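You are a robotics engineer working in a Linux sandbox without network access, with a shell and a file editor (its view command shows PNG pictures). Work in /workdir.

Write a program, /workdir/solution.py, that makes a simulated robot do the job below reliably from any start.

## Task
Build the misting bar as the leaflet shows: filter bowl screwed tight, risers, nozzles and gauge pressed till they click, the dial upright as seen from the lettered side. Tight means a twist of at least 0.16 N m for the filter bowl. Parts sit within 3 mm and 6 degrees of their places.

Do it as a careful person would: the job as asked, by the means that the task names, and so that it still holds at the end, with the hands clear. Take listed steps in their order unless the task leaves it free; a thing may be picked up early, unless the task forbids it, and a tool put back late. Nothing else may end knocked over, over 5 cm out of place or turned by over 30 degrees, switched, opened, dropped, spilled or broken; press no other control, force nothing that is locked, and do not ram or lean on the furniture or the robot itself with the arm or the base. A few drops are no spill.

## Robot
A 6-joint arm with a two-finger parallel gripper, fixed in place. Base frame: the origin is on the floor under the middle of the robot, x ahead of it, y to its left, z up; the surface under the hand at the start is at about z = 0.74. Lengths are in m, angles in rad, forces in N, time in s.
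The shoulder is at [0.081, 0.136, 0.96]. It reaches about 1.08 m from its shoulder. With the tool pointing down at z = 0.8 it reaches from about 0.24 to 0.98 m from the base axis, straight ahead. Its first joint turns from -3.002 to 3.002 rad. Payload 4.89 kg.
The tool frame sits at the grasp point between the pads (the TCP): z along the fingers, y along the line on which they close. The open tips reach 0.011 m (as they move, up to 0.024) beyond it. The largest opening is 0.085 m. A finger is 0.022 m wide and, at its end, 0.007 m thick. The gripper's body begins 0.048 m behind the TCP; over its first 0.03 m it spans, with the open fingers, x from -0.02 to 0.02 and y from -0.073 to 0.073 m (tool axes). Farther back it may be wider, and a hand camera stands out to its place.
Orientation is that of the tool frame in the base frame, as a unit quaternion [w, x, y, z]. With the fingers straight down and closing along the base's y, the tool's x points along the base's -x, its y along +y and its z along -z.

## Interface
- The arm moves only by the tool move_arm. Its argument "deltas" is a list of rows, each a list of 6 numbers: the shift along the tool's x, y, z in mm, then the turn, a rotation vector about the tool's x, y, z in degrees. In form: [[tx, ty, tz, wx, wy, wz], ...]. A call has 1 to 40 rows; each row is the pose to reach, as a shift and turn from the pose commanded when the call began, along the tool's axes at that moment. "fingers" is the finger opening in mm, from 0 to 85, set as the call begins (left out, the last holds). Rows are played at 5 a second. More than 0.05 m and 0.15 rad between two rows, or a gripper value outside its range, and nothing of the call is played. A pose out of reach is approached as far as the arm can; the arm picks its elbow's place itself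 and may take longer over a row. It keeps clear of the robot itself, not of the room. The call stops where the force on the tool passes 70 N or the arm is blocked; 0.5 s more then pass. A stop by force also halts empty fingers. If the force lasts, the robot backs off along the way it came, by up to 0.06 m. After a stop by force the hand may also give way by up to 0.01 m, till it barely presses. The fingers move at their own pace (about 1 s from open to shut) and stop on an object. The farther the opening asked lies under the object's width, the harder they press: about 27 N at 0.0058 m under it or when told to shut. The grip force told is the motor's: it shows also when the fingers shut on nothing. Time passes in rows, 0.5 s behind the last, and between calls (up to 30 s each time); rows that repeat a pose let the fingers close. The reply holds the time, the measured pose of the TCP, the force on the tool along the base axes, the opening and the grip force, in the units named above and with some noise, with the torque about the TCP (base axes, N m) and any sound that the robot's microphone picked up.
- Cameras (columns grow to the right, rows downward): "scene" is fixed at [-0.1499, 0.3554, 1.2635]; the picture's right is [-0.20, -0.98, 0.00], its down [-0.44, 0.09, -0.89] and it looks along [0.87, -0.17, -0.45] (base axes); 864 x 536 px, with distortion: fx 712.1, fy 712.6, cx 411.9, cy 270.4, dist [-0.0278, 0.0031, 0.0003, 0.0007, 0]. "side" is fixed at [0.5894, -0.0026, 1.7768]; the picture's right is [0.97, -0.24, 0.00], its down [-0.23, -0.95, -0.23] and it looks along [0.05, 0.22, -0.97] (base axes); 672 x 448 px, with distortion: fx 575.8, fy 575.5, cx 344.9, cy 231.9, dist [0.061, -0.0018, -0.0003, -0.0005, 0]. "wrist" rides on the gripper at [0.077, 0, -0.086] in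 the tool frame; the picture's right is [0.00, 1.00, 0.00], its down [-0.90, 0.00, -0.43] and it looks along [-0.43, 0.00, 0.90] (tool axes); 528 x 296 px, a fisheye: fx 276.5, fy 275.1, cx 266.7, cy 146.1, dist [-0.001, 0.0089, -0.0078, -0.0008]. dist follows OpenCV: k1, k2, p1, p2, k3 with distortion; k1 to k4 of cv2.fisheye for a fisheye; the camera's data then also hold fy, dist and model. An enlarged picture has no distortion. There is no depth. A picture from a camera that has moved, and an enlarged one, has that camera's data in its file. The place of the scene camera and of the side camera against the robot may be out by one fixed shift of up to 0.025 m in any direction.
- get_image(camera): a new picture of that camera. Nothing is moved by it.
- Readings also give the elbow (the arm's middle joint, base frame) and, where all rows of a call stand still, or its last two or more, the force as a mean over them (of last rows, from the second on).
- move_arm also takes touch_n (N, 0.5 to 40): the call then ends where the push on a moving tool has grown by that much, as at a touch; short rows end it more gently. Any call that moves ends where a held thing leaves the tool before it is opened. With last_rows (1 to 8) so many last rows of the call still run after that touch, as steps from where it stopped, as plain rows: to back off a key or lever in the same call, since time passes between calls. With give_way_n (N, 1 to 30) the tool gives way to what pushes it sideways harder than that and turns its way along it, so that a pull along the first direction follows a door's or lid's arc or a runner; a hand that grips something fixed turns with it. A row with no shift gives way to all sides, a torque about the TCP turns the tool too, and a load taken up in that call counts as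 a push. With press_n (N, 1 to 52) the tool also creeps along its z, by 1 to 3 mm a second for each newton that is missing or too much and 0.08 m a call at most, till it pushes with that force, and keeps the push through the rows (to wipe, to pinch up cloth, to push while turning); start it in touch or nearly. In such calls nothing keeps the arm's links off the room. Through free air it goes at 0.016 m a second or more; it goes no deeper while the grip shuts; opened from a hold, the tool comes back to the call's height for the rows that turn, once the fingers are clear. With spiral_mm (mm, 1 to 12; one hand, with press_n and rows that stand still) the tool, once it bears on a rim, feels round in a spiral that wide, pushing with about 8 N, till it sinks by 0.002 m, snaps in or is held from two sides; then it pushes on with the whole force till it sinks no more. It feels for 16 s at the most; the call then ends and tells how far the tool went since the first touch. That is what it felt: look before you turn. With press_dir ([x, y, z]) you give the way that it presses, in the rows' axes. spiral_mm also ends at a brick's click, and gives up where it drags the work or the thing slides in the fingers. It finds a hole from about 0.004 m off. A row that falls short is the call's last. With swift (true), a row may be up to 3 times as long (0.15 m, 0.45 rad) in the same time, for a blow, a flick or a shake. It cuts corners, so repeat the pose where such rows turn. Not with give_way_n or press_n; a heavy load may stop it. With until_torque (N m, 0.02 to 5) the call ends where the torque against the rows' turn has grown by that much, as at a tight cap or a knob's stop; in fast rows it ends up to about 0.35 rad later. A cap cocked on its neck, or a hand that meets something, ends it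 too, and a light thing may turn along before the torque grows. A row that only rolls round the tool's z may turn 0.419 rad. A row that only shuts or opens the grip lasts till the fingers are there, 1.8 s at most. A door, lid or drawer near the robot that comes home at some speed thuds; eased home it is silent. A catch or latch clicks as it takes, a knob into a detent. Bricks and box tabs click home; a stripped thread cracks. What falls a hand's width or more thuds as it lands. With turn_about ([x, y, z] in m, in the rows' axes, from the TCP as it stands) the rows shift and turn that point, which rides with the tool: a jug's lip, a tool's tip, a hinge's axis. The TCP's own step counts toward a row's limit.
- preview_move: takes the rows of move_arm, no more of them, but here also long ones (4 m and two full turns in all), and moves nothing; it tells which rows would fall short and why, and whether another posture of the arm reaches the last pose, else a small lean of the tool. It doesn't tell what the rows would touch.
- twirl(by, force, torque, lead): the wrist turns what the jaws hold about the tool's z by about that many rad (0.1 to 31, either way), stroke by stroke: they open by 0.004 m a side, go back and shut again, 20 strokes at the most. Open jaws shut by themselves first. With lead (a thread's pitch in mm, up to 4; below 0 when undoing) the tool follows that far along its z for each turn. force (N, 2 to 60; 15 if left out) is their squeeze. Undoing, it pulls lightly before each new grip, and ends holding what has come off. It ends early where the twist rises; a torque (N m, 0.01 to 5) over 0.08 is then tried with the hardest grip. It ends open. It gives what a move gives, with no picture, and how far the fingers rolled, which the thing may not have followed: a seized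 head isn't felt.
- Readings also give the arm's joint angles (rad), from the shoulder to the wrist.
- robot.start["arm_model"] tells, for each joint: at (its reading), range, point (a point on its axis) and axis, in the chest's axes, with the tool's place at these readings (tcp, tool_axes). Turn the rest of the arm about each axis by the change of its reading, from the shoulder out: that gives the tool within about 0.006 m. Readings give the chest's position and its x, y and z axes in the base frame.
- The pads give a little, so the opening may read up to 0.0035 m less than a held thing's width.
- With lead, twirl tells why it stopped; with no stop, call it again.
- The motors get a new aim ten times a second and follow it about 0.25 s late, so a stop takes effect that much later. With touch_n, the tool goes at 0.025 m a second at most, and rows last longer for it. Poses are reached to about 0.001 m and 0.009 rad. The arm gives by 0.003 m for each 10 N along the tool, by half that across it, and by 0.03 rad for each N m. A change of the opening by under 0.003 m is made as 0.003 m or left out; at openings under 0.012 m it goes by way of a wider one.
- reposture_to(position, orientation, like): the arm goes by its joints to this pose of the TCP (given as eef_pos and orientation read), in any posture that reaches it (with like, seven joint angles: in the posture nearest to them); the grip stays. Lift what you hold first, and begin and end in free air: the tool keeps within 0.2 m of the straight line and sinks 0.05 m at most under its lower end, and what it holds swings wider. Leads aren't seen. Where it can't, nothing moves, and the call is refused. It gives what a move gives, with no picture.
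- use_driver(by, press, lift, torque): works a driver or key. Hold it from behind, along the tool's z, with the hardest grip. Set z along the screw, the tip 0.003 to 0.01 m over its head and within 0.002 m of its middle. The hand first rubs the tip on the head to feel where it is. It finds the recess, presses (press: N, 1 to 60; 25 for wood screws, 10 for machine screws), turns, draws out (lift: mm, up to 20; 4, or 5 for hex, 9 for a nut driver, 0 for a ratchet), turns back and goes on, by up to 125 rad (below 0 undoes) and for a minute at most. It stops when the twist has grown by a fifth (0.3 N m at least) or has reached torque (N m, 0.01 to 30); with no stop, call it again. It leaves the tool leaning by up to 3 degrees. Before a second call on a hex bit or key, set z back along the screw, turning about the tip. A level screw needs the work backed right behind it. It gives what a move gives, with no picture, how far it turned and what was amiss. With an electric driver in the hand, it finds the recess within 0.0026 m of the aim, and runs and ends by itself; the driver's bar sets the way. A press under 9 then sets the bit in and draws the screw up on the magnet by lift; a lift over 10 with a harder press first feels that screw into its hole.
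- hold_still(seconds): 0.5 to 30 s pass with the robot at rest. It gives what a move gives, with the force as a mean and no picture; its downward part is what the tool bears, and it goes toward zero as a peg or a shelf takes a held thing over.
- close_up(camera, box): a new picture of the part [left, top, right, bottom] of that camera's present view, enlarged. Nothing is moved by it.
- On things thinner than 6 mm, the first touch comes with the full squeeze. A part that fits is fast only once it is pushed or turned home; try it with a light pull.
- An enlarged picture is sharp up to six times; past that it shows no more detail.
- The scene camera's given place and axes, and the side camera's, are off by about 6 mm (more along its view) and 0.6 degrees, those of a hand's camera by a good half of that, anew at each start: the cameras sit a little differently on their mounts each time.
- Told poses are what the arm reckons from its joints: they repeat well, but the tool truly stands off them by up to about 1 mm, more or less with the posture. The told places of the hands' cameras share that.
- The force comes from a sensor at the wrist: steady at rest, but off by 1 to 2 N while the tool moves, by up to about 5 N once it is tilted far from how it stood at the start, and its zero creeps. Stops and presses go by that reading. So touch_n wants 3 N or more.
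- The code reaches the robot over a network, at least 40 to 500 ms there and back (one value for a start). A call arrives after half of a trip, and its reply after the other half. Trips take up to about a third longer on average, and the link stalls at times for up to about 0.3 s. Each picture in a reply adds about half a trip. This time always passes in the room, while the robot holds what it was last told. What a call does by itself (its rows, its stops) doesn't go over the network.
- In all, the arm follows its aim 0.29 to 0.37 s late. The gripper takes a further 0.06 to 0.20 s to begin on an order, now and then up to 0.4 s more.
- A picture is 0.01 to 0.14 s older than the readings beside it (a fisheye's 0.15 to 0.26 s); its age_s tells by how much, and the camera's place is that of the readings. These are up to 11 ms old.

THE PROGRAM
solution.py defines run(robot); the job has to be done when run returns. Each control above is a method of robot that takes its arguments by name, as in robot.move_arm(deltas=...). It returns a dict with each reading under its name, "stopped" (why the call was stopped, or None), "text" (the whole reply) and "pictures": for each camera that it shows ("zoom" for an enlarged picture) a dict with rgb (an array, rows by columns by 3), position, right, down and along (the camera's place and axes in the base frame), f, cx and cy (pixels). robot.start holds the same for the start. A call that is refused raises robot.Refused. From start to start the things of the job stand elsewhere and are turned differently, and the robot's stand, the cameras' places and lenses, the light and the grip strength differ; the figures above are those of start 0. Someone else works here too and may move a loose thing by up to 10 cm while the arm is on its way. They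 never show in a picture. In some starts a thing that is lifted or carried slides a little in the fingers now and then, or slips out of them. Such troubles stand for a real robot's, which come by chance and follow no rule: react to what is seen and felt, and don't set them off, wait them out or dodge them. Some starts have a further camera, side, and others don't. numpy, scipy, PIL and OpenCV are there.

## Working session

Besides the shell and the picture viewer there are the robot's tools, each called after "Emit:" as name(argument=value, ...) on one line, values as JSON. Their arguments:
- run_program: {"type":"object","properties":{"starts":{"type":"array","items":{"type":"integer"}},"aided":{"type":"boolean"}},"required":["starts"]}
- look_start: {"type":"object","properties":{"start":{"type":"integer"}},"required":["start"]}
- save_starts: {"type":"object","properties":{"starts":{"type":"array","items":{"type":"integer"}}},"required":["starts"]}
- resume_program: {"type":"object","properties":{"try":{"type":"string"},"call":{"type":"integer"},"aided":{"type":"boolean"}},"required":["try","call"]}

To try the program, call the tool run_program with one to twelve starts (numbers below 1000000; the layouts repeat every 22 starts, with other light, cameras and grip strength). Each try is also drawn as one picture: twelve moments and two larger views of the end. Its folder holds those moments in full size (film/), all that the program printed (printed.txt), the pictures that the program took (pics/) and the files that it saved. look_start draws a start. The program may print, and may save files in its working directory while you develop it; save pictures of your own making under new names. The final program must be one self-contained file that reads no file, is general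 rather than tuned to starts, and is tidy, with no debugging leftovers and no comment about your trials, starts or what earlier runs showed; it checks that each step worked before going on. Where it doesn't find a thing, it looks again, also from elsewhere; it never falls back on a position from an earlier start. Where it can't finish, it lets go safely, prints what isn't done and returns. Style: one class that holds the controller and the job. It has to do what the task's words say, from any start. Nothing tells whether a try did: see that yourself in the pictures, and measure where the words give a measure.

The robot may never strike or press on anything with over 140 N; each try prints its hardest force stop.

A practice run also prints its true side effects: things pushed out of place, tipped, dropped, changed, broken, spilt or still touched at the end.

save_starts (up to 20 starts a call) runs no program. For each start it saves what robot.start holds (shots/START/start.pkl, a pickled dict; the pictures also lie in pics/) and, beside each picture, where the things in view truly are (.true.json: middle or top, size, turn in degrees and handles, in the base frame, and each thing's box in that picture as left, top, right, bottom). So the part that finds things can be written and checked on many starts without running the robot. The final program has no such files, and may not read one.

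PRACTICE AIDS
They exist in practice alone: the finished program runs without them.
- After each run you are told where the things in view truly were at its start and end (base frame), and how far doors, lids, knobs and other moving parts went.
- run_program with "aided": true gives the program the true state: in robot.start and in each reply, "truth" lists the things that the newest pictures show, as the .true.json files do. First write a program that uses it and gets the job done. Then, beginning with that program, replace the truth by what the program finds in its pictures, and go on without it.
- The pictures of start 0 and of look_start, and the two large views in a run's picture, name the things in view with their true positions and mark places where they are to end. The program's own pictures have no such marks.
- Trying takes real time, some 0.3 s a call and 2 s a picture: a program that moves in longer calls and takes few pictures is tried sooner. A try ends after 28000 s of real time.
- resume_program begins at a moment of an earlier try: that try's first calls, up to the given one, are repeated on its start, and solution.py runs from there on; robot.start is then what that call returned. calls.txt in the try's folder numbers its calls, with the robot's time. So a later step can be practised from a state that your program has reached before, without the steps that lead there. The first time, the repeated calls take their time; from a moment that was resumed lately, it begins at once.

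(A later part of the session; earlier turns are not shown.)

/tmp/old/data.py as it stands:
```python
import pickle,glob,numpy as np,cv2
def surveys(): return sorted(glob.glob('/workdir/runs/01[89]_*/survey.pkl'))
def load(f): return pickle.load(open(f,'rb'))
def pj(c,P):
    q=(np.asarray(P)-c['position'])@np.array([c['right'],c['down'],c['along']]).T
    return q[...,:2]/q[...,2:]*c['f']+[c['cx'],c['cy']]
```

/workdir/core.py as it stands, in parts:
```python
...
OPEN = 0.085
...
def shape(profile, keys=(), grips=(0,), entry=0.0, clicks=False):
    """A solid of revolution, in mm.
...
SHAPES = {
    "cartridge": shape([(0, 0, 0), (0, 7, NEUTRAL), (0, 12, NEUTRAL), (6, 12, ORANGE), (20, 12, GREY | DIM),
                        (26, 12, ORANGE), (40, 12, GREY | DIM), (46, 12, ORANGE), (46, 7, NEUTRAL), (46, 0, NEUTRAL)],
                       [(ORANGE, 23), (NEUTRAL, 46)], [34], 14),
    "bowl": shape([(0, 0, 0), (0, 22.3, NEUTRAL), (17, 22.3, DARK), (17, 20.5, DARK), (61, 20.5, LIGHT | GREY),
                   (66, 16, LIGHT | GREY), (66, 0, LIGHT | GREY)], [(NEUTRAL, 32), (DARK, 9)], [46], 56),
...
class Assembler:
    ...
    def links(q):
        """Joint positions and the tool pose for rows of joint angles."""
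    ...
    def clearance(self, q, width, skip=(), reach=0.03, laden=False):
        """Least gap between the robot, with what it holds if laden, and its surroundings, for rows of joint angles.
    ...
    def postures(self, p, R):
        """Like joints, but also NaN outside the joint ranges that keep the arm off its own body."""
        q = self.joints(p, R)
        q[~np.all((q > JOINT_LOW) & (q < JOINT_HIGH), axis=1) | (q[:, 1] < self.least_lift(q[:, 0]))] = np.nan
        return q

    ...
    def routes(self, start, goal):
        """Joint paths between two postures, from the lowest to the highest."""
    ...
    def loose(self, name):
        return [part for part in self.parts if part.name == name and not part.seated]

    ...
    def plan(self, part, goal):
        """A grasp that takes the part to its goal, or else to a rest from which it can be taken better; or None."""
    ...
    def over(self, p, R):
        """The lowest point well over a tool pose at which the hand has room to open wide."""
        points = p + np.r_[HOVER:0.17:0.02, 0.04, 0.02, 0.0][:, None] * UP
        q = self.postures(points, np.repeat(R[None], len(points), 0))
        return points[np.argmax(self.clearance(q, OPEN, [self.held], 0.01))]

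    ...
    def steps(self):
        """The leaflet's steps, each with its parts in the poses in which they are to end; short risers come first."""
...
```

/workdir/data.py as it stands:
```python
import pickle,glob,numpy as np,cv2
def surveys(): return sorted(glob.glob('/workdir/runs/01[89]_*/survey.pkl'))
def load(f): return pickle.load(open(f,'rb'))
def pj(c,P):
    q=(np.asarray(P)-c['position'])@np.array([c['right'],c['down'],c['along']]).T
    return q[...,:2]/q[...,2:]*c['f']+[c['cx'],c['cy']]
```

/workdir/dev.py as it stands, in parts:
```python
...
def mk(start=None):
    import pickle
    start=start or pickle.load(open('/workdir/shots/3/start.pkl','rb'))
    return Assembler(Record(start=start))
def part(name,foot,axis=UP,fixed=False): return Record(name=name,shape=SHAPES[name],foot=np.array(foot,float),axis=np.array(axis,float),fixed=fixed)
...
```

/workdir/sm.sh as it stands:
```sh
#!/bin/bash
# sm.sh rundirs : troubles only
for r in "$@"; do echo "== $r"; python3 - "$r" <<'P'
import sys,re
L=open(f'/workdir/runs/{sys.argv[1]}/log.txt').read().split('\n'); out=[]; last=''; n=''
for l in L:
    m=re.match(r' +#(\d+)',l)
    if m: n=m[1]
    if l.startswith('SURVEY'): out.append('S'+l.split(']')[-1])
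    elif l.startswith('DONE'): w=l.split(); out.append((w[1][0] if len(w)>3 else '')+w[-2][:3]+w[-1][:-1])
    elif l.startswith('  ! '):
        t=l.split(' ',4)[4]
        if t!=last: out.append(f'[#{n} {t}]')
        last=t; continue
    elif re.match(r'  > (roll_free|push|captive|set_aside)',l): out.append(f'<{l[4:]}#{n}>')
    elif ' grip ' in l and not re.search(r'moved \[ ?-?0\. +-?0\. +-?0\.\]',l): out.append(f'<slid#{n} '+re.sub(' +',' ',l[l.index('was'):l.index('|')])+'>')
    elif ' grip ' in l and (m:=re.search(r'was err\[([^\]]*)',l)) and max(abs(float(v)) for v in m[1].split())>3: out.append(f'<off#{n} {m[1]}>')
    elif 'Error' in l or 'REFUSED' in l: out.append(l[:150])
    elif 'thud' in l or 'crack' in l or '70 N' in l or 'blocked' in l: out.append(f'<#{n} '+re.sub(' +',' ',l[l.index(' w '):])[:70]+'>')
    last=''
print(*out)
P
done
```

```bash
cd /workdir; ./sm.sh 025_start{204,207,209,210,212,215,216,217,202,203} | cut -c1-700; cat > show.sh <<'P'
#!/bin/bash
# show.sh run a b
python3 - "$@" <<'Q'
import sys,re
r,a,b=sys.argv[1],int(sys.argv[2]),int(sys.argv[3]); n=0; prev=None
for l in open(f'/workdir/runs/{r}/log.txt'):
    m=re.match(r' +#(\d+)',l)
    if m: n=int(m[1])
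    if n>b: break
    if n>=a:
        l=re.sub(' +',' ',l.rstrip()).replace('[ ','[').replace(' ]',']').replace("'",'')
        if not re.match(r' > (locate|pick|clasp|insert|bring|secure|release)$',l): print(l[:200])
Q
P
chmod +x show.sh; ./show.sh 025_start205 33 105
```

```text
== 025_start204
S 15 racks 2 car47 bow157 gau33 rris30 yris27 bris27 gris28 str27 str26 str27 str25 rnoz33 ynoz35 bnoz36 gnoz38
== 025_start207
S 15 racks 2 car59 bow208 gau39 rris36 yris34 bris32 gris35 str31 str33 str31 str32 rnoz81 ynoz78 bnoz38 gnoz41
== 025_start209
S 15 racks 2 car56 bow163 [#104 the way is blocked] [#104 the way is blocked] [#104 the way is blocked] [#104 the way is blocked] [#104 the way is blocked] [#104 the way is blocked] [#104 the way is blocked] [#104 the way is blocked] gau0 gau39 rris30 yris28 bris29 gris29 str25 str27 str28 str29 rnoz36 ynoz34 bnoz35 [#351 the fingers did not close on it] [#355 it is not where it was] gnoz74
== 025_start210
S 15 racks 2 car59 bow206 gau40 rris31 yris30 bris30 gris31 str29 str28 str28 str27 rnoz44 ynoz41 <captive#330> [#345 it is not in its seat] bnoz86 <off#374  0.2 -0.4  7.8> [#379 it does not go in] <off#381 -0.  -0.   7.5> [#386 it does not go in] <set_aside#387> <off#388  5.8 -6.3  0.2> gnoz126
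== 025_start212
S 15 racks 2 car50 bow333 gau74 rris36 yris32 bris34 gris34 str31 str32 str30 str31 rnoz92 ynoz51 bnoz60 gnoz89
== 025_start215
S 15 racks 2 car59 bow247 gau47 rris34 yris32 bris32 gris33 str31 str33 str30 str30 rnoz38 <off#341  1.  -3.4 -2. > ynoz56 bnoz72 gnoz41
== 025_start216
S 15 racks 2 car59 bow259 gau64 rris38 yris36 bris36 gris36 str36 str34 str35 str32 rnoz45 ynoz48 bnoz75 gnoz82
== 025_start217
S 15 racks 2 car62 <off#58  0.4  0.5 14.7> [#65 it is not where it was] bow242 gau41 rris37 yris34 bris34 gris36 str34 str30 str32 str30 rnoz72 <off#328 -0.1  3.4 -2. > <captive#335> [#350 it is not in its seat] ynoz112 bnoz44 gnoz44
== 025_start202
S 15 racks 2 car51 bow210 gau53 rris33 yris32 bris30 gris32 str32 str30 str33 str30 rnoz42 ynoz38 bnoz39 gnoz52
== 025_start203
S 15 racks 2 car45 bow235 gau32 rris32 yris27 bris27 gris29 str28 str26 str28 str29 rnoz34 ynoz40 bnoz36 gnoz74
 #34 t80 n17 {fingers: 85.0} [270.5 -140. 103.4] F [-0.7 0.3 0.7] Tz -0.04 w 85.3
 #36 t82 n3 {fingers: 85.0} [247.5 -102. 123.5] F [-0.7 0.1 0.6] Tz -0.07 w 85.3
 study cartridge foot[273. -137.7 0.2] ax[0.01 0. 1.] sc0.86 err[0.1 -1.5 -0.1] 0d
 plan merit 0.94 phi -15 tilt 15 open 38 0.1s
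 #38 t84 n3 {fingers: 38.0} [271. -138.9 104.8] F [-0.8 0.3 0.5] Tz -0.06 w 38.4
 #39 t88 n13 {touch_n: 6.0} [270.3 -139.4 44.7] F [-1.1 0.5 0.9] Tz -0.06 w 38.4
 #40 t90 n1 {fingers: 0.0} [270.3 -139.4 44.8] F [-0.7 0.5 0.7] Tz -0.06 w 22.4
 #41 t92 n5 [270.2 -139.2 79.3] F [-0.4 0.2 0.1] Tz -0.05 w 22.4
 #42 t94 n10 [131.8 -2.9 125.] F [-0.5 -0.1 0.4] Tz -0.04 w 22.4
 grip cartridge foot[134. -0.5 80.4] ax[0. 0. 1.] sc0.86 was err[-1. -0.3 0.1] 0d moved [0. 0. 0.] phi -15.0 err[-1. -0.3 0.1] 0d | still 0.87 best 0.88 err[-0.2 -1.1 0.4] 0d
 #44 t97 n3 [132. -3. 112.8] F [-1. 0.1 0.8] Tz -0.05 w 22.4
 #45 t100 n8 {touch_n: 5.0} [132.7 -2.3 90.6] F [-0.4 0.5 3.3] Tz -0.06 w 22.4
 #46 t101 n1 {fingers: 34.0} [132.5 -2.4 89.4] F [-0.6 0.1 0.8] Tz -0.04 w 34.4
 #47 t103 n4 [132.2 -2.4 149.6] F [-0.7 0.1 0.5] Tz -0.07 w 34.4
 #48 t105 n1 {fingers: 85.0} [132.2 -2.4 149.5] F [-0.6 0.2 0.5] Tz -0.07 w 85.3
DONE cartridge 57s
CHECKPOINT 49
INSTALL bowl foot[134.5 -0. 36.] ax[0. 0. 1.] sc0.00
 plan merit 0.50 phi 45 tilt 44 open 59 0.0s
 #50 t108 n8 {fingers: 85.0} [35.4 -225.5 86.4] F [-2.2 0.3 2.5] Tz -0.24 w 85.3
 #52 t110 n3 {fingers: 85.0} [-3.5 -204.3 106.4] F [-2.2 0. 2.1] Tz -0.24 w 85.3
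 study bowl foot[59. -180.4 23.7] ax[-0.45 -0.89 -0.05] sc0.66 err[-0.9 -2.7 -0.3] 1d
 plan merit 0.50 phi -45 tilt 48 open 59 0.1s
 #54 t117 n27 {fingers: 85.0} [34.9 -227.8 87.3] F [-2.4 0.5 2.9] Tz -0.28 w 85.3
 #56 t119 n3 {fingers: 85.0} [75. -248.2 107.4] F [-2.5 0.6 2.7] Tz -0.32 w 85.3
 study bowl foot[59. -178.2 20.9] ax[-0.45 -0.89 -0.01] sc0.64 err[-0.8 -0.6 -1.9] 1d
 plan merit 0.52 phi 45 tilt 46 open 59 0.1s
 #58 t126 n26 {fingers: 85.0} [35.7 -224.8 87.] F [-2.4 0.6 2.5] Tz -0.27 w 85.3
 #60 t128 n3 {fingers: 85.0} [-4.8 -204.4 106.2] F [-2.2 0.4 2.3] Tz -0.27 w 85.3
 study bowl foot[59. -180.5 23.6] ax[-0.45 -0.89 -0.05] sc0.66 err[-0.9 -2.8 -0.4] 1d
 plan merit 0.50 phi 45 tilt 48 open 59 0.1s
 #62 t131 n3 {fingers: 58.6} [35.2 -227.7 87.8] F [-2.9 0.7 2.4] Tz -0.35 w 58.4
 #63 t134 n13 {touch_n: 6.0} [35.2 -227.5 27.7] F [-2.5 0.7 2.4] Tz -0.3 w 58.4
 #64 t137 n1 {fingers: 0.0} [35.2 -227.6 27.7] F [-2.4 0.6 2.5] Tz -0.3 w 40.7
 #65 t139 n5 [35.5 -227.4 61.6] F [-2.3 0.2 1.8] Tz -0.27 w 40.7
 #66 t145 n26 [133. -6.9 164.7] F [-2. 0.4 2.3] Tz -0.23 w 40.7
 grip bowl foot[134.5 -0.1 112.3] ax[-0. -0. 1.] sc0.66 was err[0.3 -1. 3.] 1d moved [0. 0. 0.] phi 45.2 err[0.3 -1. 3.] 1d | still 0.54 best 0.64 err[1.8 -3.6 5.2] 5d
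 #68 t147 n3 [133.2 -6.6 153.1] F [-2. 0.2 2.1] Tz -0.23 w 40.7
 #69 t152 n20 {touch_n: 5.0} [133.9 -6.4 97.8] F [-1.9 0.1 2.6] Tz -0.2 w 40.7 STOP 20: touch
 > tighten
 #70 t154 n1 {fingers: 51.0} [132.9 -7. 98.] F [-1.9 -0.2 2.4] Tz -0.21 w 51.2
 #71 t156 n4 [133. -7.1 157.9] F [-2. 0.1 2.4] Tz -0.24 w 51.2
 > grip_to_turn
 #72 t164 n40 {fingers: 61.0} [133.8 0.6 158.6] F [0.3 -0.3 -0.1] Tz -0.01 w 61.2
 #73 t166 n2 {fingers: 61.0} [134.6 -0.5 152.2] F [-0.1 -0.1 0.4] Tz 0.0 w 61.2
 #74 t169 n13 {touch_n: 6.0} [133.9 0.2 91.8] F [0.2 0. 0.2] Tz -0.01 w 61.2
 #75 t171 n1 {fingers: 0.0} [134. 0.2 91.7] F [0. 0.7 0.6] Tz -0.01 w 40.0
 #76 t180 n40 {until_torque: 0.24} [136.4 -0.2 91.] F [3.7 1.7 0.] Tz 0.03 w 40.0
 #77 t187 n32 {until_torque: 0.24} [135.1 -1.6 90.2] F [4.3 -1.4 0.2] Tz 0.03 w 40.0
 #78 t189 n2 [135. -1.4 90.2] F [8.3 -3.6 -0.2] Tz -0.05 w 40.0
 twist -0.04
 #79 t191 n1 {fingers: 61.0} [135.1 -1.5 90.2] F [0.1 0.2 -0.1] Tz 0.0 w 60.8
 #80 t192 n2 [135.1 -1.5 90.2] F [0. 0.1 0.] Tz 0.0 w 60.8
 twist 0.01
 #81 t200 n36 [130.4 1.1 92.9] F [0.1 -0.1 0.2] Tz 0.0 w 60.8
 #82 t202 n1 [134.8 -1.1 92.1] F [-0.2 0. 0.1] Tz 0.0 w 60.8
 #83 t204 n1 {fingers: 0.0} [134.3 -0.8 92.5] F [0.1 -0.1 2.2] Tz -0.02 w 40.7
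 #84 t213 n40 {until_torque: 0.24} [135.6 -0.4 91.3] F [2.4 3.9 0.4] Tz 0.02 w 40.7
 #85 t220 n32 {until_torque: 0.24} [135. -1.8 90.6] F [2.1 -1.1 0.4] Tz 0.01 w 40.7
 #86 t222 n2 [135. -1.8 90.6] F [2.1 -1.2 0.2] Tz 0.03 w 40.7
 twist 0.05
 #87 t223 n1 {fingers: 61.0} [134.5 -1.1 91.8] F [0. 0. 0.3] Tz -0.01 w 60.8
 #88 t224 n2 [134.5 -1.1 91.8] F [0.1 -0.1 0.2] Tz -0.01 w 60.8
 twist 0.01
 #89 t233 n36 [132.6 -0.3 92.] F [-0.1 0.3 0.] Tz -0.01 w 60.8
 #90 t234 n1 [133.4 0.2 92.] F [-0.4 0.1 0.2] Tz -0.02 w 60.8
 #91 t236 n1 {fingers: 0.0} [133.3 -1. 92.3] F [-1.5 -5.4 0.9] Tz 0.01 w 40.5
 #92 t245 n40 {until_torque: 0.24} [136.8 -0.4 91.7] F [6.7 3.9 0.5] Tz 0.02 w 40.5
 #93 t252 n32 {until_torque: 0.24} [134.6 -3.6 90.8] F [4. -3.4 0.4] Tz -0.01 w 40.5
 #94 t254 n2 [134.6 -3.2 90.8] F [5.5 -2.8 0.2] Tz 0.0 w 40.5
 twist -0.01
 #95 t256 n1 {fingers: 61.0} [134.7 -3.3 90.8] F [0.2 0. 0.2] Tz -0.03 w 61.2
 #96 t257 n2 [134.7 -3.3 90.8] F [0.2 0.2 0.1] Tz -0.02 w 61.2
 twist -0.03
 #97 t265 n36 [129.3 1. 92.3] F [0. 0. -0.1] Tz -0.02 w 61.2
 #98 t266 n1 [134.3 0. 92.5] F [0.1 0. 0.] Tz -0.02 w 61.2
 #99 t269 n1 {fingers: 0.0} [134.6 -1.5 91.8] F [-0.5 -3.1 0.8] Tz -0.03 w 40.7
 #100 t278 n40 {until_torque: 0.24} [135.5 -1.6 90.9] F [0.5 6.3 0.4] Tz 0.03 w 40.7
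 #101 t282 n32 {until_torque: 0.24} [135.5 -2.4 90.8] F [0.1 0.1 0.] Tz -0.31 w 40.7 STOP 16: the torque grew by the amount asked
 twist -0.28
 #102 t283 n1 [135.5 -2.4 90.8] F [0. 0.2 0.] Tz 0.3 w 40.7
 twist 0.33
 twist 0.33
 twist 0.33
 #103 t284 n2 [135.5 -2.4 90.8] F [-0.2 -0.2 0.] Tz 0.27 w 40.7
 twist 0.3
 #104 t286 n1 {fingers: 61.0} [135.5 -2.4 90.8] F [-0.1 0.1 0.] Tz -0.01 w 60.8
 #105 t287 n2 [135.5 -2.4 90.8] F [-0.3 0.3 0.] Tz -0.01 w 60.8
 twist 0.02
```

```bash
cd /workdir; ./show.sh 025_start205 106 135 | cut -c1-170; rm -f pics/m.png; ls runs/025_start205/ov | grep jpg | sed -n '8,20p' | tr '\n' ' '; python3 - <<'P'
import cv2,numpy as np,glob
fs=[f for f in sorted(glob.glob('/workdir/runs/025_start205/ov/*.jpg')) if 100<int(f.split('/')[-1][:4])<135][:5]
H=320
r=lambda x: cv2.resize(x,(int(x.shape[1]*H/x.shape[0]),H))
cv2.imwrite('/workdir/pics/m.png',np.hstack([r(cv2.imread(f)) for f in fs]))
P
```

```text
 #106 t289 n5 [135.2 -2.6 151.1] F [0.2 0.2 -0.1] Tz -0.04 w 60.8
 #107 t291 n1 {fingers: 85.0} [135.2 -2.7 151.1] F [0. 0.4 0.] Tz -0.04 w 84.8
 #109 t293 n3 {fingers: 85.0} [107.8 -39.1 171.] F [0. 0.5 0.1] Tz -0.01 w 84.8
 study bowl foot[134.4 -3. 38.5] ax[0.01 -0. 1.] sc0.67 err[-0.5 -1. 2.2] 1d
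 ! secure it is not in its seat
 > back_off
 plan merit 0.93 phi 15 tilt 15 open 59 0.2s
 #111 t296 n4 {fingers: 85.0} [136.7 -4.9 154.1] F [0.1 0. 0.6] Tz 0.01 w 84.8
 #113 t298 n3 {fingers: 85.0} [172.1 22.6 173.5] F [-0.4 -0.2 0.3] Tz -0.02 w 84.8
 study bowl foot[134.8 -3.1 38.] ax[0. -0. 1.] sc0.57 err[-0.2 -1.1 1.6] 0d
 plan merit 0.93 phi 15 tilt 15 open 59 0.2s
 #115 t300 n3 {fingers: 58.6} [136.8 -5. 152.6] F [0.5 0.2 0.6] Tz 0.01 w 58.8
 #116 t304 n12 {touch_n: 6.0} [136.6 -5.2 92.9] F [0.1 -0.2 0.7] Tz 0.01 w 58.8
 #117 t306 n1 {fingers: 0.0} [137.3 -4.3 93.2] F [2.4 2.6 0.6] Tz 0.0 w 40.7
 #118 t308 n5 [133.3 -3.5 118.9] F [-6.7 1.3 -19.1] Tz -0.21 w 41.2
 #119 t309 n3 [139.6 -2.6 174.1] F [-2.5 0. -18.5] Tz 0.17 w 41.2
 grip bowl foot[138.5 -0.6 118.8] ax[-0.01 -0. 1.] sc0.57 was err[-1.9 1.5 2.5] 18d moved [0. 0. 0.] phi 14.8 err[-1.9 1.5 2.5] 18d | still 0.47 best 0.67 err[-0. -0.3 1.
 #121 t312 n4 [139.7 -3.7 160.2] F [6.5 -1.9 -10.9] Tz 0.31 w 41.2
 #122 t313 n22 {touch_n: 5.0} [139.2 -1.8 155.4] F [-4.5 0.4 -18.1] Tz 0.12 w 40.7 STOP 4: touch
 #123 t315 n5 {press_n: 7.0} [141.6 -2.8 150.9] F [2.3 -1.4 -13.4] Tz 0.27 w 40.7
 #124 t321 n5 {press_n: 7.0, spiral_mm: 4.0} [153.5 -8.2 122.4] F [0.5 -0.9 -14.1] Tz 0.21 w 40.7 STOP 5: it sank and bears again, or is held from two sides {the tool wen
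 ! insert it does not go in
 > back_off
 #125 t323 n4 [151.6 -6.3 182.5] F [-3.7 0.6 -18.9] Tz 0.05 w 43.3
 > set_aside
 > lay_down
 #126 t327 n14 [228.8 -183.5 107.5] F [-7.4 24. 22.6] Tz 0.11 w 40.5
 grip bowl foot[246.4 -160.5 60.4] ax[-0.35 -0.44 0.83] sc0.57 was err[7.9 4.3 8.4] 44d moved [0. 0. 0.] phi 14.8 err[7.9 4.3 8.4] 44d | still 0.39 best 0.57 err[-0.8 -2.
 #128 t329 n2 [230.2 -191.7 87.9] F [-2.2 1.2 -10.3] Tz 0.01 w 40.0 STOP 2: the held thing left the tool
 ! bring it slipped out of the fingers
 ! lay_down it slipped out of the fingers
 ! set_aside it slipped out of the fingers
 > back_off
 #129 t332 n9 {fingers: 85.0} [237.7 -267.5 225.9] F [-0.4 0.2 1.] Tz -0.05 w 85.3
 #131 t337 n20 {fingers: 85.0} [225.8 -128.6 234.] F [-0.1 0.1 -0.2] Tz -0.03 w 85.3
 #133 t340 n8 {fingers: 85.0} [102.3 -105.7 184.2] F [-0.8 0.6 -0.4] Tz -0.09 w 85.3
 #135 t343 n6 {fingers: 85.0} [200. -162.5 236.7] F [-0.5 0.3 -0.4] Tz -0.04 w 85.3
 > take_stock
0059_study.jpg 0061_study.jpg 0067_grip.jpg 0110_study.jpg 0112_study.jpg 0114_study.jpg 0120_grip.jpg 0127_grip.jpg 0358_study.jpg 0360_study.jpg 0370_study.jpg 0372_study.jpg 0426_study.jpg 
```

View /workdir/pics/m.png

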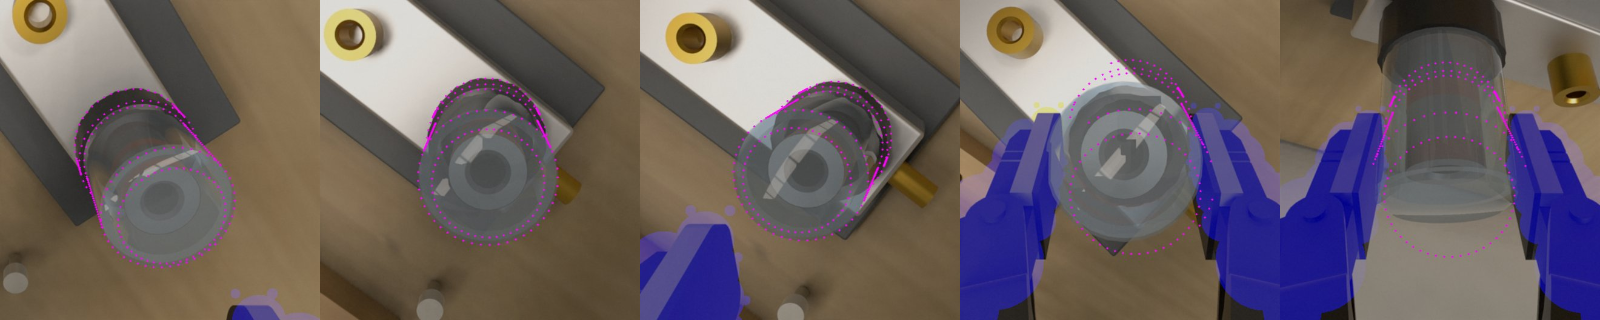

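```bash
cd /workdir; ./show.sh 025_start210 322 347 | cut -c1-210; echo; ./show.sh 025_start210 372 380 | cut -c1-250;  echo; ./show.sh 025_start217 326 351 | cut -c1-210
```

```text
 #322 t686 n1 {fingers: 0.0} [-250.4 -47.5 29.5] F [0.2 -0.6 -0.4] Tz -0.01 w 21.7
 #323 t688 n5 [-250.3 -47.6 64.1] F [0.1 -0.6 -1.2] Tz -0.05 w 21.7
 #324 t694 n24 [-157.4 -19.2 183.8] F [0. 1.3 0.9] Tz -0.01 w 21.7
 grip blue nozzle foot[-152.6 -1.1 166.] ax[0. -0. 1.] sc0.93 was err[0.5 0.6 -0.] 0d moved [0. 0. 0.] phi -60.0 err[0.5 0.6 -0.] 0d | still 0.93 best 0.92 err[0.7 -0.9 -0.6] 0d
 #326 t696 n2 [-157.2 -17.8 171.8] F [-0.5 1.7 0.9] Tz -0.1 w 21.7
 #327 t698 n10 {touch_n: 5.0} [-157.3 -18.6 163.5] F [-0.3 1.7 0.5] Tz -0.1 w 21.7 STOP 6: touch
 #328 t699 n5 {press_n: 7.0} [-157.4 -18.1 156.] F [-0.3 2. 5.1] Tz -0.06 w 21.7
 #329 t702 n8 {press_n: 22.0} [-157.4 -18.5 155.4] F [-0.9 2.4 21.9] Tz -0.05 w 21.7
 #330 t704 n8 {press_n: 28.0} [-157.6 -19.9 152.8] F [-1.5 0.5 26.] Tz -0.07 w 21.7
 > captive
 #331 t705 n1 [-157.7 -20.3 153.2] F [-0.2 4.9 15.6] Tz -0.13 w 21.7
 #332 t707 n3 [-157.8 -20.1 153.5] F [0.2 6.1 6.4] Tz -0.1 w 21.7
 #333 t708 n2 [-158.6 -19.9 153.8] F [3.4 2.9 6.8] Tz -0.24 w 21.7
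 #334 t709 n2 [-158.7 -19.9 153.8] F [3.4 2.5 6.6] Tz -0.19 w 21.7
 #335 t711 n4 [-156.8 -20.7 153.8] F [-5.8 6.1 6.7] Tz -0.04 w 21.7
 #336 t712 n2 [-156.7 -20.8 153.8] F [-5.6 6. 6.6] Tz -0.05 w 21.7
 #337 t714 n2 [-157.5 -20.5 153.9] F [-0.5 3.9 6.8] Tz -0.17 w 21.7
 #338 t715 n2 [-157.6 -20.5 153.9] F [-0.5 3.8 6.3] Tz -0.16 w 21.7
 #339 t716 n2 [-157.8 -20.5 153.7] F [0.6 3.4 11.4] Tz -0.21 w 21.7
 #340 t717 n1 [-157.5 -20.6 153.8] F [-1.2 4.1 8.6] Tz -0.13 w 21.7
 #341 t719 n1 {fingers: 31.6} [-157.6 -20.5 153.8] F [-0.9 1.7 0.9] Tz -0.15 w 31.5
 #342 t721 n5 [-157.7 -20.8 209.7] F [-0.3 1.6 0.9] Tz -0.1 w 31.5
 #343 t722 n1 {fingers: 85.0} [-157.7 -20.8 209.8] F [-0.3 1.7 0.6] Tz -0.08 w 84.7
 #345 t724 n3 {fingers: 85.0} [-200.8 -8.8 229.9] F [0.2 1.3 0.7] Tz -0.02 w 84.7
 study blue nozzle foot[-151.9 -0.3 136.7] ax[0.05 -0.3 0.95] sc0.89 err[-0. -1. -1.1] 1d
 ! secure it is not in its seat
 > back_off
 plan merit 0.74 phi 0 tilt 18 open 36 0.3s
 #347 t728 n8 {fingers: 85.0} [-150.7 -10.5 217.4] F [-0.3 1.3 0.] Tz -0.03 w 84.7

 #372 t772 n1 {fingers: 0.0} [-55.3 -90.1 29.3] F [-0.6 1.1 -0.2] Tz -0.01 w 21.7
 #373 t774 n5 [-55.3 -90.4 64.] F [-0.1 1. -0.1] Tz -0.01 w 21.7
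 #374 t781 n31 [-45. -17.3 189.9] F [-0.3 1.4 0.7] Tz -0.05 w 21.7
 grip green nozzle foot[-41.9 -0.1 180.8] ax[-0. -0. 1.] sc0.81 was err[0.2 -0.4 7.8] 175d moved [0. 0. 0.] phi -75.1 err[0.2 -0.4 7.8] 175d | still 0.84 best 0.87 err[0.7 -3.6 5.3] 175d
 #376 t783 n2 [-45.6 -17.5 179.6] F [-0.1 1.6 5.5] Tz -0.05 w 21.7
 #377 t784 n10 {touch_n: 5.0} [-45.6 -17.6 179.7] F [-0.6 1.5 3.1] Tz -0.09 w 21.7 STOP 3: touch
 #378 t786 n5 {press_n: 7.0} [-45.7 -17.7 179.5] F [-0.7 1.6 6.5] Tz -0.11 w 21.7
 #379 t803 n5 {press_n: 7.0, spiral_mm: 4.0} [-45.7 -18.8 179.2] F [-1.1 3.6 8.2] Tz -0.11 w 21.7 {the tool went since the first touch: [0.0, -0.0009, -0.0002]}
 ! insert it does not go in
 > back_off
 #380 t805 n4 [-45.7 -18.5 236.4] F [-0.7 1.4 0.5] Tz -0.12 w 21.7

 #326 t754 n1 {fingers: 0.0} [-249.7 -80.4 29.1] F [-0.8 -0.6 0.4] Tz 0.02 w 21.5
 #327 t756 n5 [-249.8 -79.7 63.8] F [-0.8 -0.1 -0.6] Tz 0.0 w 21.5
 #328 t763 n27 [11.8 -18.3 168.] F [-0.8 0.7 1.] Tz -0.02 w 21.1
 grip yellow nozzle foot[12.7 -0.1 150.8] ax[-0. 0. 1.] sc0.90 was err[-0.1 3.4 -2.] 4d moved [0. 0. 0.] phi 75.1 err[-0.1 3.4 -2.] 4d | still 0.83 best 0.90 err[-0.7 0.3 -1.4] 8d
 #330 t766 n2 [11.5 -18.4 156.1] F [-1.3 0.5 0.6] Tz -0.1 w 21.1
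 #331 t768 n10 {touch_n: 5.0} [11.3 -18.3 148.6] F [-0.9 1.2 2.3] Tz -0.07 w 21.1 STOP 5: touch
 #332 t770 n5 {press_n: 7.0} [11.2 -18.3 148.4] F [-0.6 1.3 6.5] Tz -0.03 w 21.1
 #333 t784 n5 {press_n: 7.0, spiral_mm: 4.0} [14.1 -16.2 139.7] F [-2.6 0.4 2.8] Tz -0.22 w 21.1 STOP 5: it sank and bears again, or is held from two sides {the tool went since the first touch: [0.002
 #334 t786 n8 {press_n: 22.0} [13.7 -16.6 139.] F [-1.2 0.8 21.3] Tz -0.02 w 21.1
 #335 t789 n8 {press_n: 28.0} [13.6 -17.3 138.3] F [-1.4 1.1 26.2] Tz -0.08 w 21.1
 > captive
 #336 t790 n1 [13.7 -17.3 138.5] F [-0.3 3. 15.2] Tz -0.05 w 21.1
 #337 t792 n3 [13.8 -17.2 138.8] F [-0.6 1.9 4.8] Tz 0.0 w 21.1
 #338 t793 n2 [15.4 -16.4 138.8] F [-4.8 2.3 4.2] Tz 0.07 w 21.1
 #339 t794 n2 [15.4 -16.4 138.8] F [-5.1 2.7 4.3] Tz 0.0 w 21.1
 #340 t796 n4 [11.6 -16.3 138.3] F [0.8 3. 2.9] Tz -0.07 w 21.1
 #341 t798 n2 [11.6 -16.3 138.3] F [1.2 3.1 3.4] Tz -0.04 w 21.1
 #342 t799 n2 [12.7 -16. 137.9] F [-2.8 3.7 4.3] Tz -0.02 w 21.1
 #343 t801 n2 [12.8 -16. 137.9] F [-2.9 3.3 4.5] Tz -0.04 w 21.1
 #344 t802 n2 [13.1 -15.9 137.6] F [-4. 3.5 9.7] Tz -0.08 w 21.1
 #345 t804 n1 [13. -15.8 137.6] F [-2.9 2.3 7.2] Tz -0.08 w 21.1
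 #346 t806 n1 {fingers: 31.6} [12.9 -15.7 137.6] F [-1.2 0.8 0.5] Tz -0.11 w 31.8
 #347 t808 n5 [13.8 -16.1 196.7] F [-1.9 0.6 -0.5] Tz -0.21 w 31.8
 #348 t810 n1 {fingers: 85.0} [13.8 -16. 196.7] F [-1.9 0.6 -0.8] Tz -0.2 w 85.1
 #350 t812 n3 {fingers: 85.0} [58.7 -17.4 216.8] F [-1. 1.2 0.5] Tz -0.09 w 85.1
 study yellow nozzle foot[12.6 0. 121.6] ax[0.1 -0.11 0.99] sc0.77 err[-0.7 -0.2 -0.4] 6d
 ! secure it is not in its seat
 > back_off
 plan merit 0.76 phi 0 tilt 9 open 36 0.4s
```

```bash
cd /workdir; ./show.sh 025_start210 362 371 | grep -v "#" | cut -c1-210; grep -A16 SURVEY runs/025_start210/log.txt | grep nozzle;  rm -f pics/m.png; python3 - <<'P'
import cv2,numpy as np,glob
fs=[f for f in sorted(glob.glob('/workdir/runs/025_start210/ov/*.jpg')) if 362<int(f.split('/')[-1][:4])<377][:5]; print(fs)
fs+=glob.glob('/workdir/runs/025_start217/ov/0329*.jpg')
H=360
r=lambda x: cv2.resize(x,(int(x.shape[1]*H/x.shape[0]),H))
cv2.imwrite('/workdir/pics/m.png',np.hstack([r(cv2.imread(f)) for f in fs]))
P
```

```text
DONE blue nozzle 86s
CHECKPOINT 365
INSTALL green nozzle foot[-42.5 -0. 141.] ax[0. 0. 1.] sc0.00
 plan merit -0.11 phi -75 tilt 18 open 36 0.1s
 study green nozzle foot[-56.4 -79.6 12.7] ax[0.09 -0.99 -0.08] sc0.81 err[1. -7.8 -0.6] 175d
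 plan merit 0.01 phi -75 tilt 20 open 36 0.1s
    blue nozzle foot[-268.9  -49.3    9.1] ax[1.   0.02 0.05] sc0.74
    red nozzle foot[-217.2  150.8    9. ] ax[ 0.21 -0.98  0.05] sc0.73
    green nozzle foot[-58.9 -79.9  11.2] ax[ 0.21 -0.98 -0.05] sc0.78
    yellow nozzle foot[-112.6  102.6    9.1] ax[-0.86  0.49  0.1 ] sc0.81
['/workdir/runs/025_start210/ov/0367_study.jpg', '/workdir/runs/025_start210/ov/0369_study.jpg', '/workdir/runs/025_start210/ov/0375_grip.jpg']
```

View /workdir/pics/m.png

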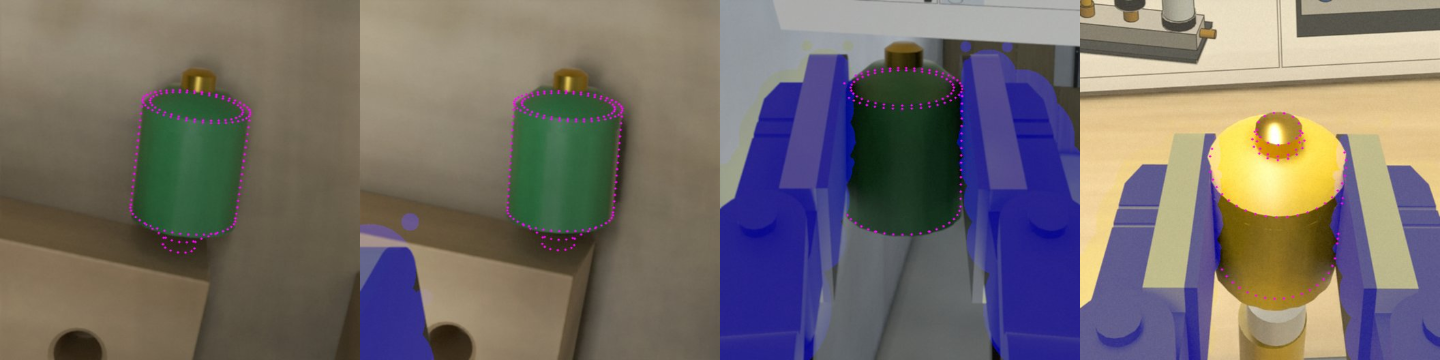

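```bash
cd /workdir; export OMP_NUM_THREADS=1; ls runs/025_start213/ck_* runs/025_start209/ck_10* | tail -8 | tr '\n' ' '; cat > t_block.py <<'P'
from dev import *
import pickle,sys
np.set_printoptions(precision=2,suppress=True,linewidth=220)
A=mk(); A.__dict__.update(pickle.load(open(sys.argv[1],'rb')))
for p in A.parts+A.fittings: p.shape=SHAPES[p.name]
name=sys.argv[2]; part=A.loose(name)[0]; goal=[g for s in A.steps() for g in s if g.name==name][0]
B=lambda p:np.round((p-A.origin)@A.axes*1e3)
pl=A.plan(part,goal); print('part',B(part.foot),part.axis@A.axes,'plan',pl.merit,B(pl.p),pl.R[:,2]@A.axes,'over',B(A.over(pl.p,pl.R)),'stops',A.stops,'hand',B(A.p),A.q)
g=A.postures(A.over(pl.p,pl.R)[None],pl.R[None])[0]; print(g)
for path in A.routes(A.q,g):
    gaps=A.clearance(path[::2],OPEN); print(len(path),np.round(gaps[[0,-1]]*1e3),'min',np.round(gaps.min()*1e3),B(A.links(path[::2]).p[gaps.argmin()]), np.round(gaps[-12:]*1e3))
P
python3 t_block.py runs/025_start209/ck_104.pkl gauge; python3 t_block.py $(ls runs/025_start213/ck_3*.pkl | tail -2 | head -1) "green nozzle"
```

```text
runs/025_start213/ck_272.pkl runs/025_start213/ck_309.pkl runs/025_start213/ck_33.pkl runs/025_start213/ck_349.pkl runs/025_start213/ck_382.pkl runs/025_start213/ck_404.pkl runs/025_start213/ck_426.pkl runs/025_start213/ck_49.pkl part [-308.  -72.   11.] [-0.25  0.97  0.06] plan 0.20369219996074595 [-313.  -52.   30.] [ 0.11 -0.43 -0.9 ] over [-313.  -52.  130.] stops [] hand [ 13.  -0. 223.] [0.6  0.61 1.23 1.83 1.57 0.26]
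[1.05 1.06 0.6  1.21 1.57 0.01]
181 [30. 10.] min 3.0 [-209.  -10.  161.] [30. 30. 30. 23. 23. 20. 15. 10. 10. 10. 10. 10.]
226 [30. 12.] min 12.0 [-313.  -52.  133.] [14. 13. 13. 13. 13. 13. 13. 13. 13. 13. 13. 12.]
200 [30. 12.] min 5.0 [-307.  -66.  168.] [ 8. 12.  8.  9.  8.  5. 10.  9.  8. 10.  8. 12.]
233 [30. 10.] min 5.0 [-307.  -66.  170.] [ 8. 11.  8.  8.  8.  5.  9. 10. 10. 10.  8. 10.]
450 [30. 12.] min 5.0 [-307.  -66.  168.] [ 8. 12.  8.  9.  8.  5. 10.  9.  8. 10.  8. 12.]
548 [30. 12.] min 8.0 [-304.  -72.  187.] [ 8. 12. 11.  8.  8.  8. 10.  9.  8. 10.  8. 12.]Traceback (most recent call last):
  File "/workdir/t_block.py", line 4, in <module>
    A=mk(); A.__dict__.update(pickle.load(open(sys.argv[1],'rb')))
                                          ~~~~^^^^^^^^^^^^^^^^^^
FileNotFoundError: [Errno 2] No such file or directory: 'runs/025_start209/ck_104.pkl'
```

```bash
cd /workdir; export OMP_NUM_THREADS=1; ls runs/025_start209/ | grep ck | tr '\n' ' '; python3 t_block.py runs/025_start209/ck_105.pkl gauge
```

```text
ck_105.pkl ck_127.pkl ck_148.pkl ck_166.pkl ck_184.pkl ck_202.pkl ck_220.pkl ck_236.pkl ck_252.pkl ck_268.pkl ck_285.pkl ck_304.pkl ck_323.pkl ck_33.pkl ck_342.pkl ck_49.pkl part [-316. -213.   -2.] [-0.02 -0.01  1.  ] plan 0.9150691359757467 [-317. -213.   39.] [ 0.02  0.01 -1.  ] over [-317. -213.   99.] stops [] hand [103. -31. 177.] [0.86 0.86 0.92 1.78 1.57 1.63]
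[1.31 0.31 2.08 2.4  1.59 1.03]
250 [30.  9.] min -6.0 [-298. -192.  104.] [-1. -6. -3. -3. -3.  2.  5.  5.  9.  9.  9.  9.]
253 [30.  9.] min -3.0 [-300. -194.  124.] [-3. -3.  2. -1.  5.  9.  9.  9.  9.  9.  9.  9.]
283 [30.  9.] min -3.0 [-306. -201.  203.] [3. 9. 3. 3. 3. 3. 9. 3. 3. 3. 3. 9.]
343 [30.  9.] min 3.0 [-317. -213.  201.] [3. 3. 3. 9. 3. 3. 3. 3. 3. 3. 3. 9.]
336 [30.  3.] min 3.0 [-317. -213.  178.] [3. 5. 5. 5. 5. 5. 5. 5. 5. 5. 3. 3.]
373 [30.  9.] min 3.0 [-317. -213.  201.] [3. 3. 3. 9. 3. 3. 3. 3. 3. 3. 3. 9.]
410 [30.  3.] min 3.0 [-317. -213.  178.] [3. 5. 5. 5. 5. 5. 5. 5. 5. 5. 3. 3.]
```

```bash
cd /workdir; cp core.py core_v5.py; grep -n "self.origin\|self.axes\|self.bench\|self.steps" core.py | cut -c1-150
```

```text
154:        self.origin, self.axes = np.array([0.0, 0.0, TABLE_Z]), np.eye(3)
260:        local = (points - self.origin) @ self.axes
674:        return self.origin + np.stack(np.broadcast_arrays(x, y, z), -1) @ self.axes.T
681:            return 0.0, self.origin, self.axes
707:        plane = np.column_stack([cell * self.axes[:, :2], self.bench(*MAP_CORNER, height) - eye])
713:        self.origin, self.axes = origin, axes
714:        self.body = [Record(middle=self.bench(*(low + high) / 2), half=(high - low) / 2, axes=axes) for low, high in BODY]
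715:        self.fittings = [piece("port", self.bench(x, 0, BAR_TOP)) for x in PORTS]
716:        self.fittings.append(piece("spigot", self.bench(SPIGOT, 0, BAR_TOP)))
746:                centre = self.bench(*(MAP_CORNER + MM * np.array([column, row])), RACK_TOP / 2)
748:                                         axes=self.axes))
758:            areas = areas * ((eye[2] - self.origin[2]) / picture.f / rays[:, 2]) ** 2 / form.radius
764:        heights = self.origin[2] + np.arange(2, 170, 2) * MM
784:                trial.foot[2] += max(self.origin[2] - underside(trial), 0)
793:                       + [piece(name, np.r_[point[:2], self.origin[2] + z]) for z in (0, RACK_TOP - STEM)])
794:        if abs(part.axis[2]) < 0.95 and middle(part)[2] > self.origin[2] + part.shape.radius + 0.003:
806:        clearance = underside(part) - self.origin[2]
839:        cells = np.rint((((points - self.origin) @ self.axes)[..., :2] - MAP_CORNER) / CELL).astype(int)
912:                self.viewpoint(self.origin, 0.46, self.axes @ [0, -0.5, 1], 0.0)
913:                picture = self.photo(self.origin, 0.36)
919:            if self.viewpoint(self.bench(x, y), 0.46, self.axes @ np.r_[lean, 1], roll):
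920:                yield self.photo(self.bench(x, y), 0.30)
931:            ports = min(self.bench(np.array([-0.1, 0.09]), 0, BAR_TOP), key=lambda p: np.linalg.norm(p - self.p))
944:        self.last_seen = np.r_[middle(part)[:2], self.origin[2]]
976:                if self.viewpoint(spot, 0.34, self.axes @ np.r_[lean, 1]):
989:        centre = np.r_[middle(part)[:2], self.origin[2] + part.shape.radius]
1083:        spots = self.bench(*np.meshgrid(MAP_X[::4], MAP_Y[MAP_Y > self.table_front + 0.07][::4])).reshape(-1, 3)
1103:        part.foot[2] += self.origin[2] - underside(part)
1403:        first = unit(np.cross(np.cross(gauge.axis, self.axes[:, 0]), gauge.axis))
1432:            gauge.foot, gauge.axis = self.bench(PORTS[4], 0, BAR_TOP + 0.003), UP
1583:        return [[piece(name, self.bench(x, 0, BAR_TOP + z)) for name, x, z in step] for step in steps]
1594:            for step in self.steps():
1616:        missing = [goal.name for step in self.steps() for goal in self.undone(step)]
```

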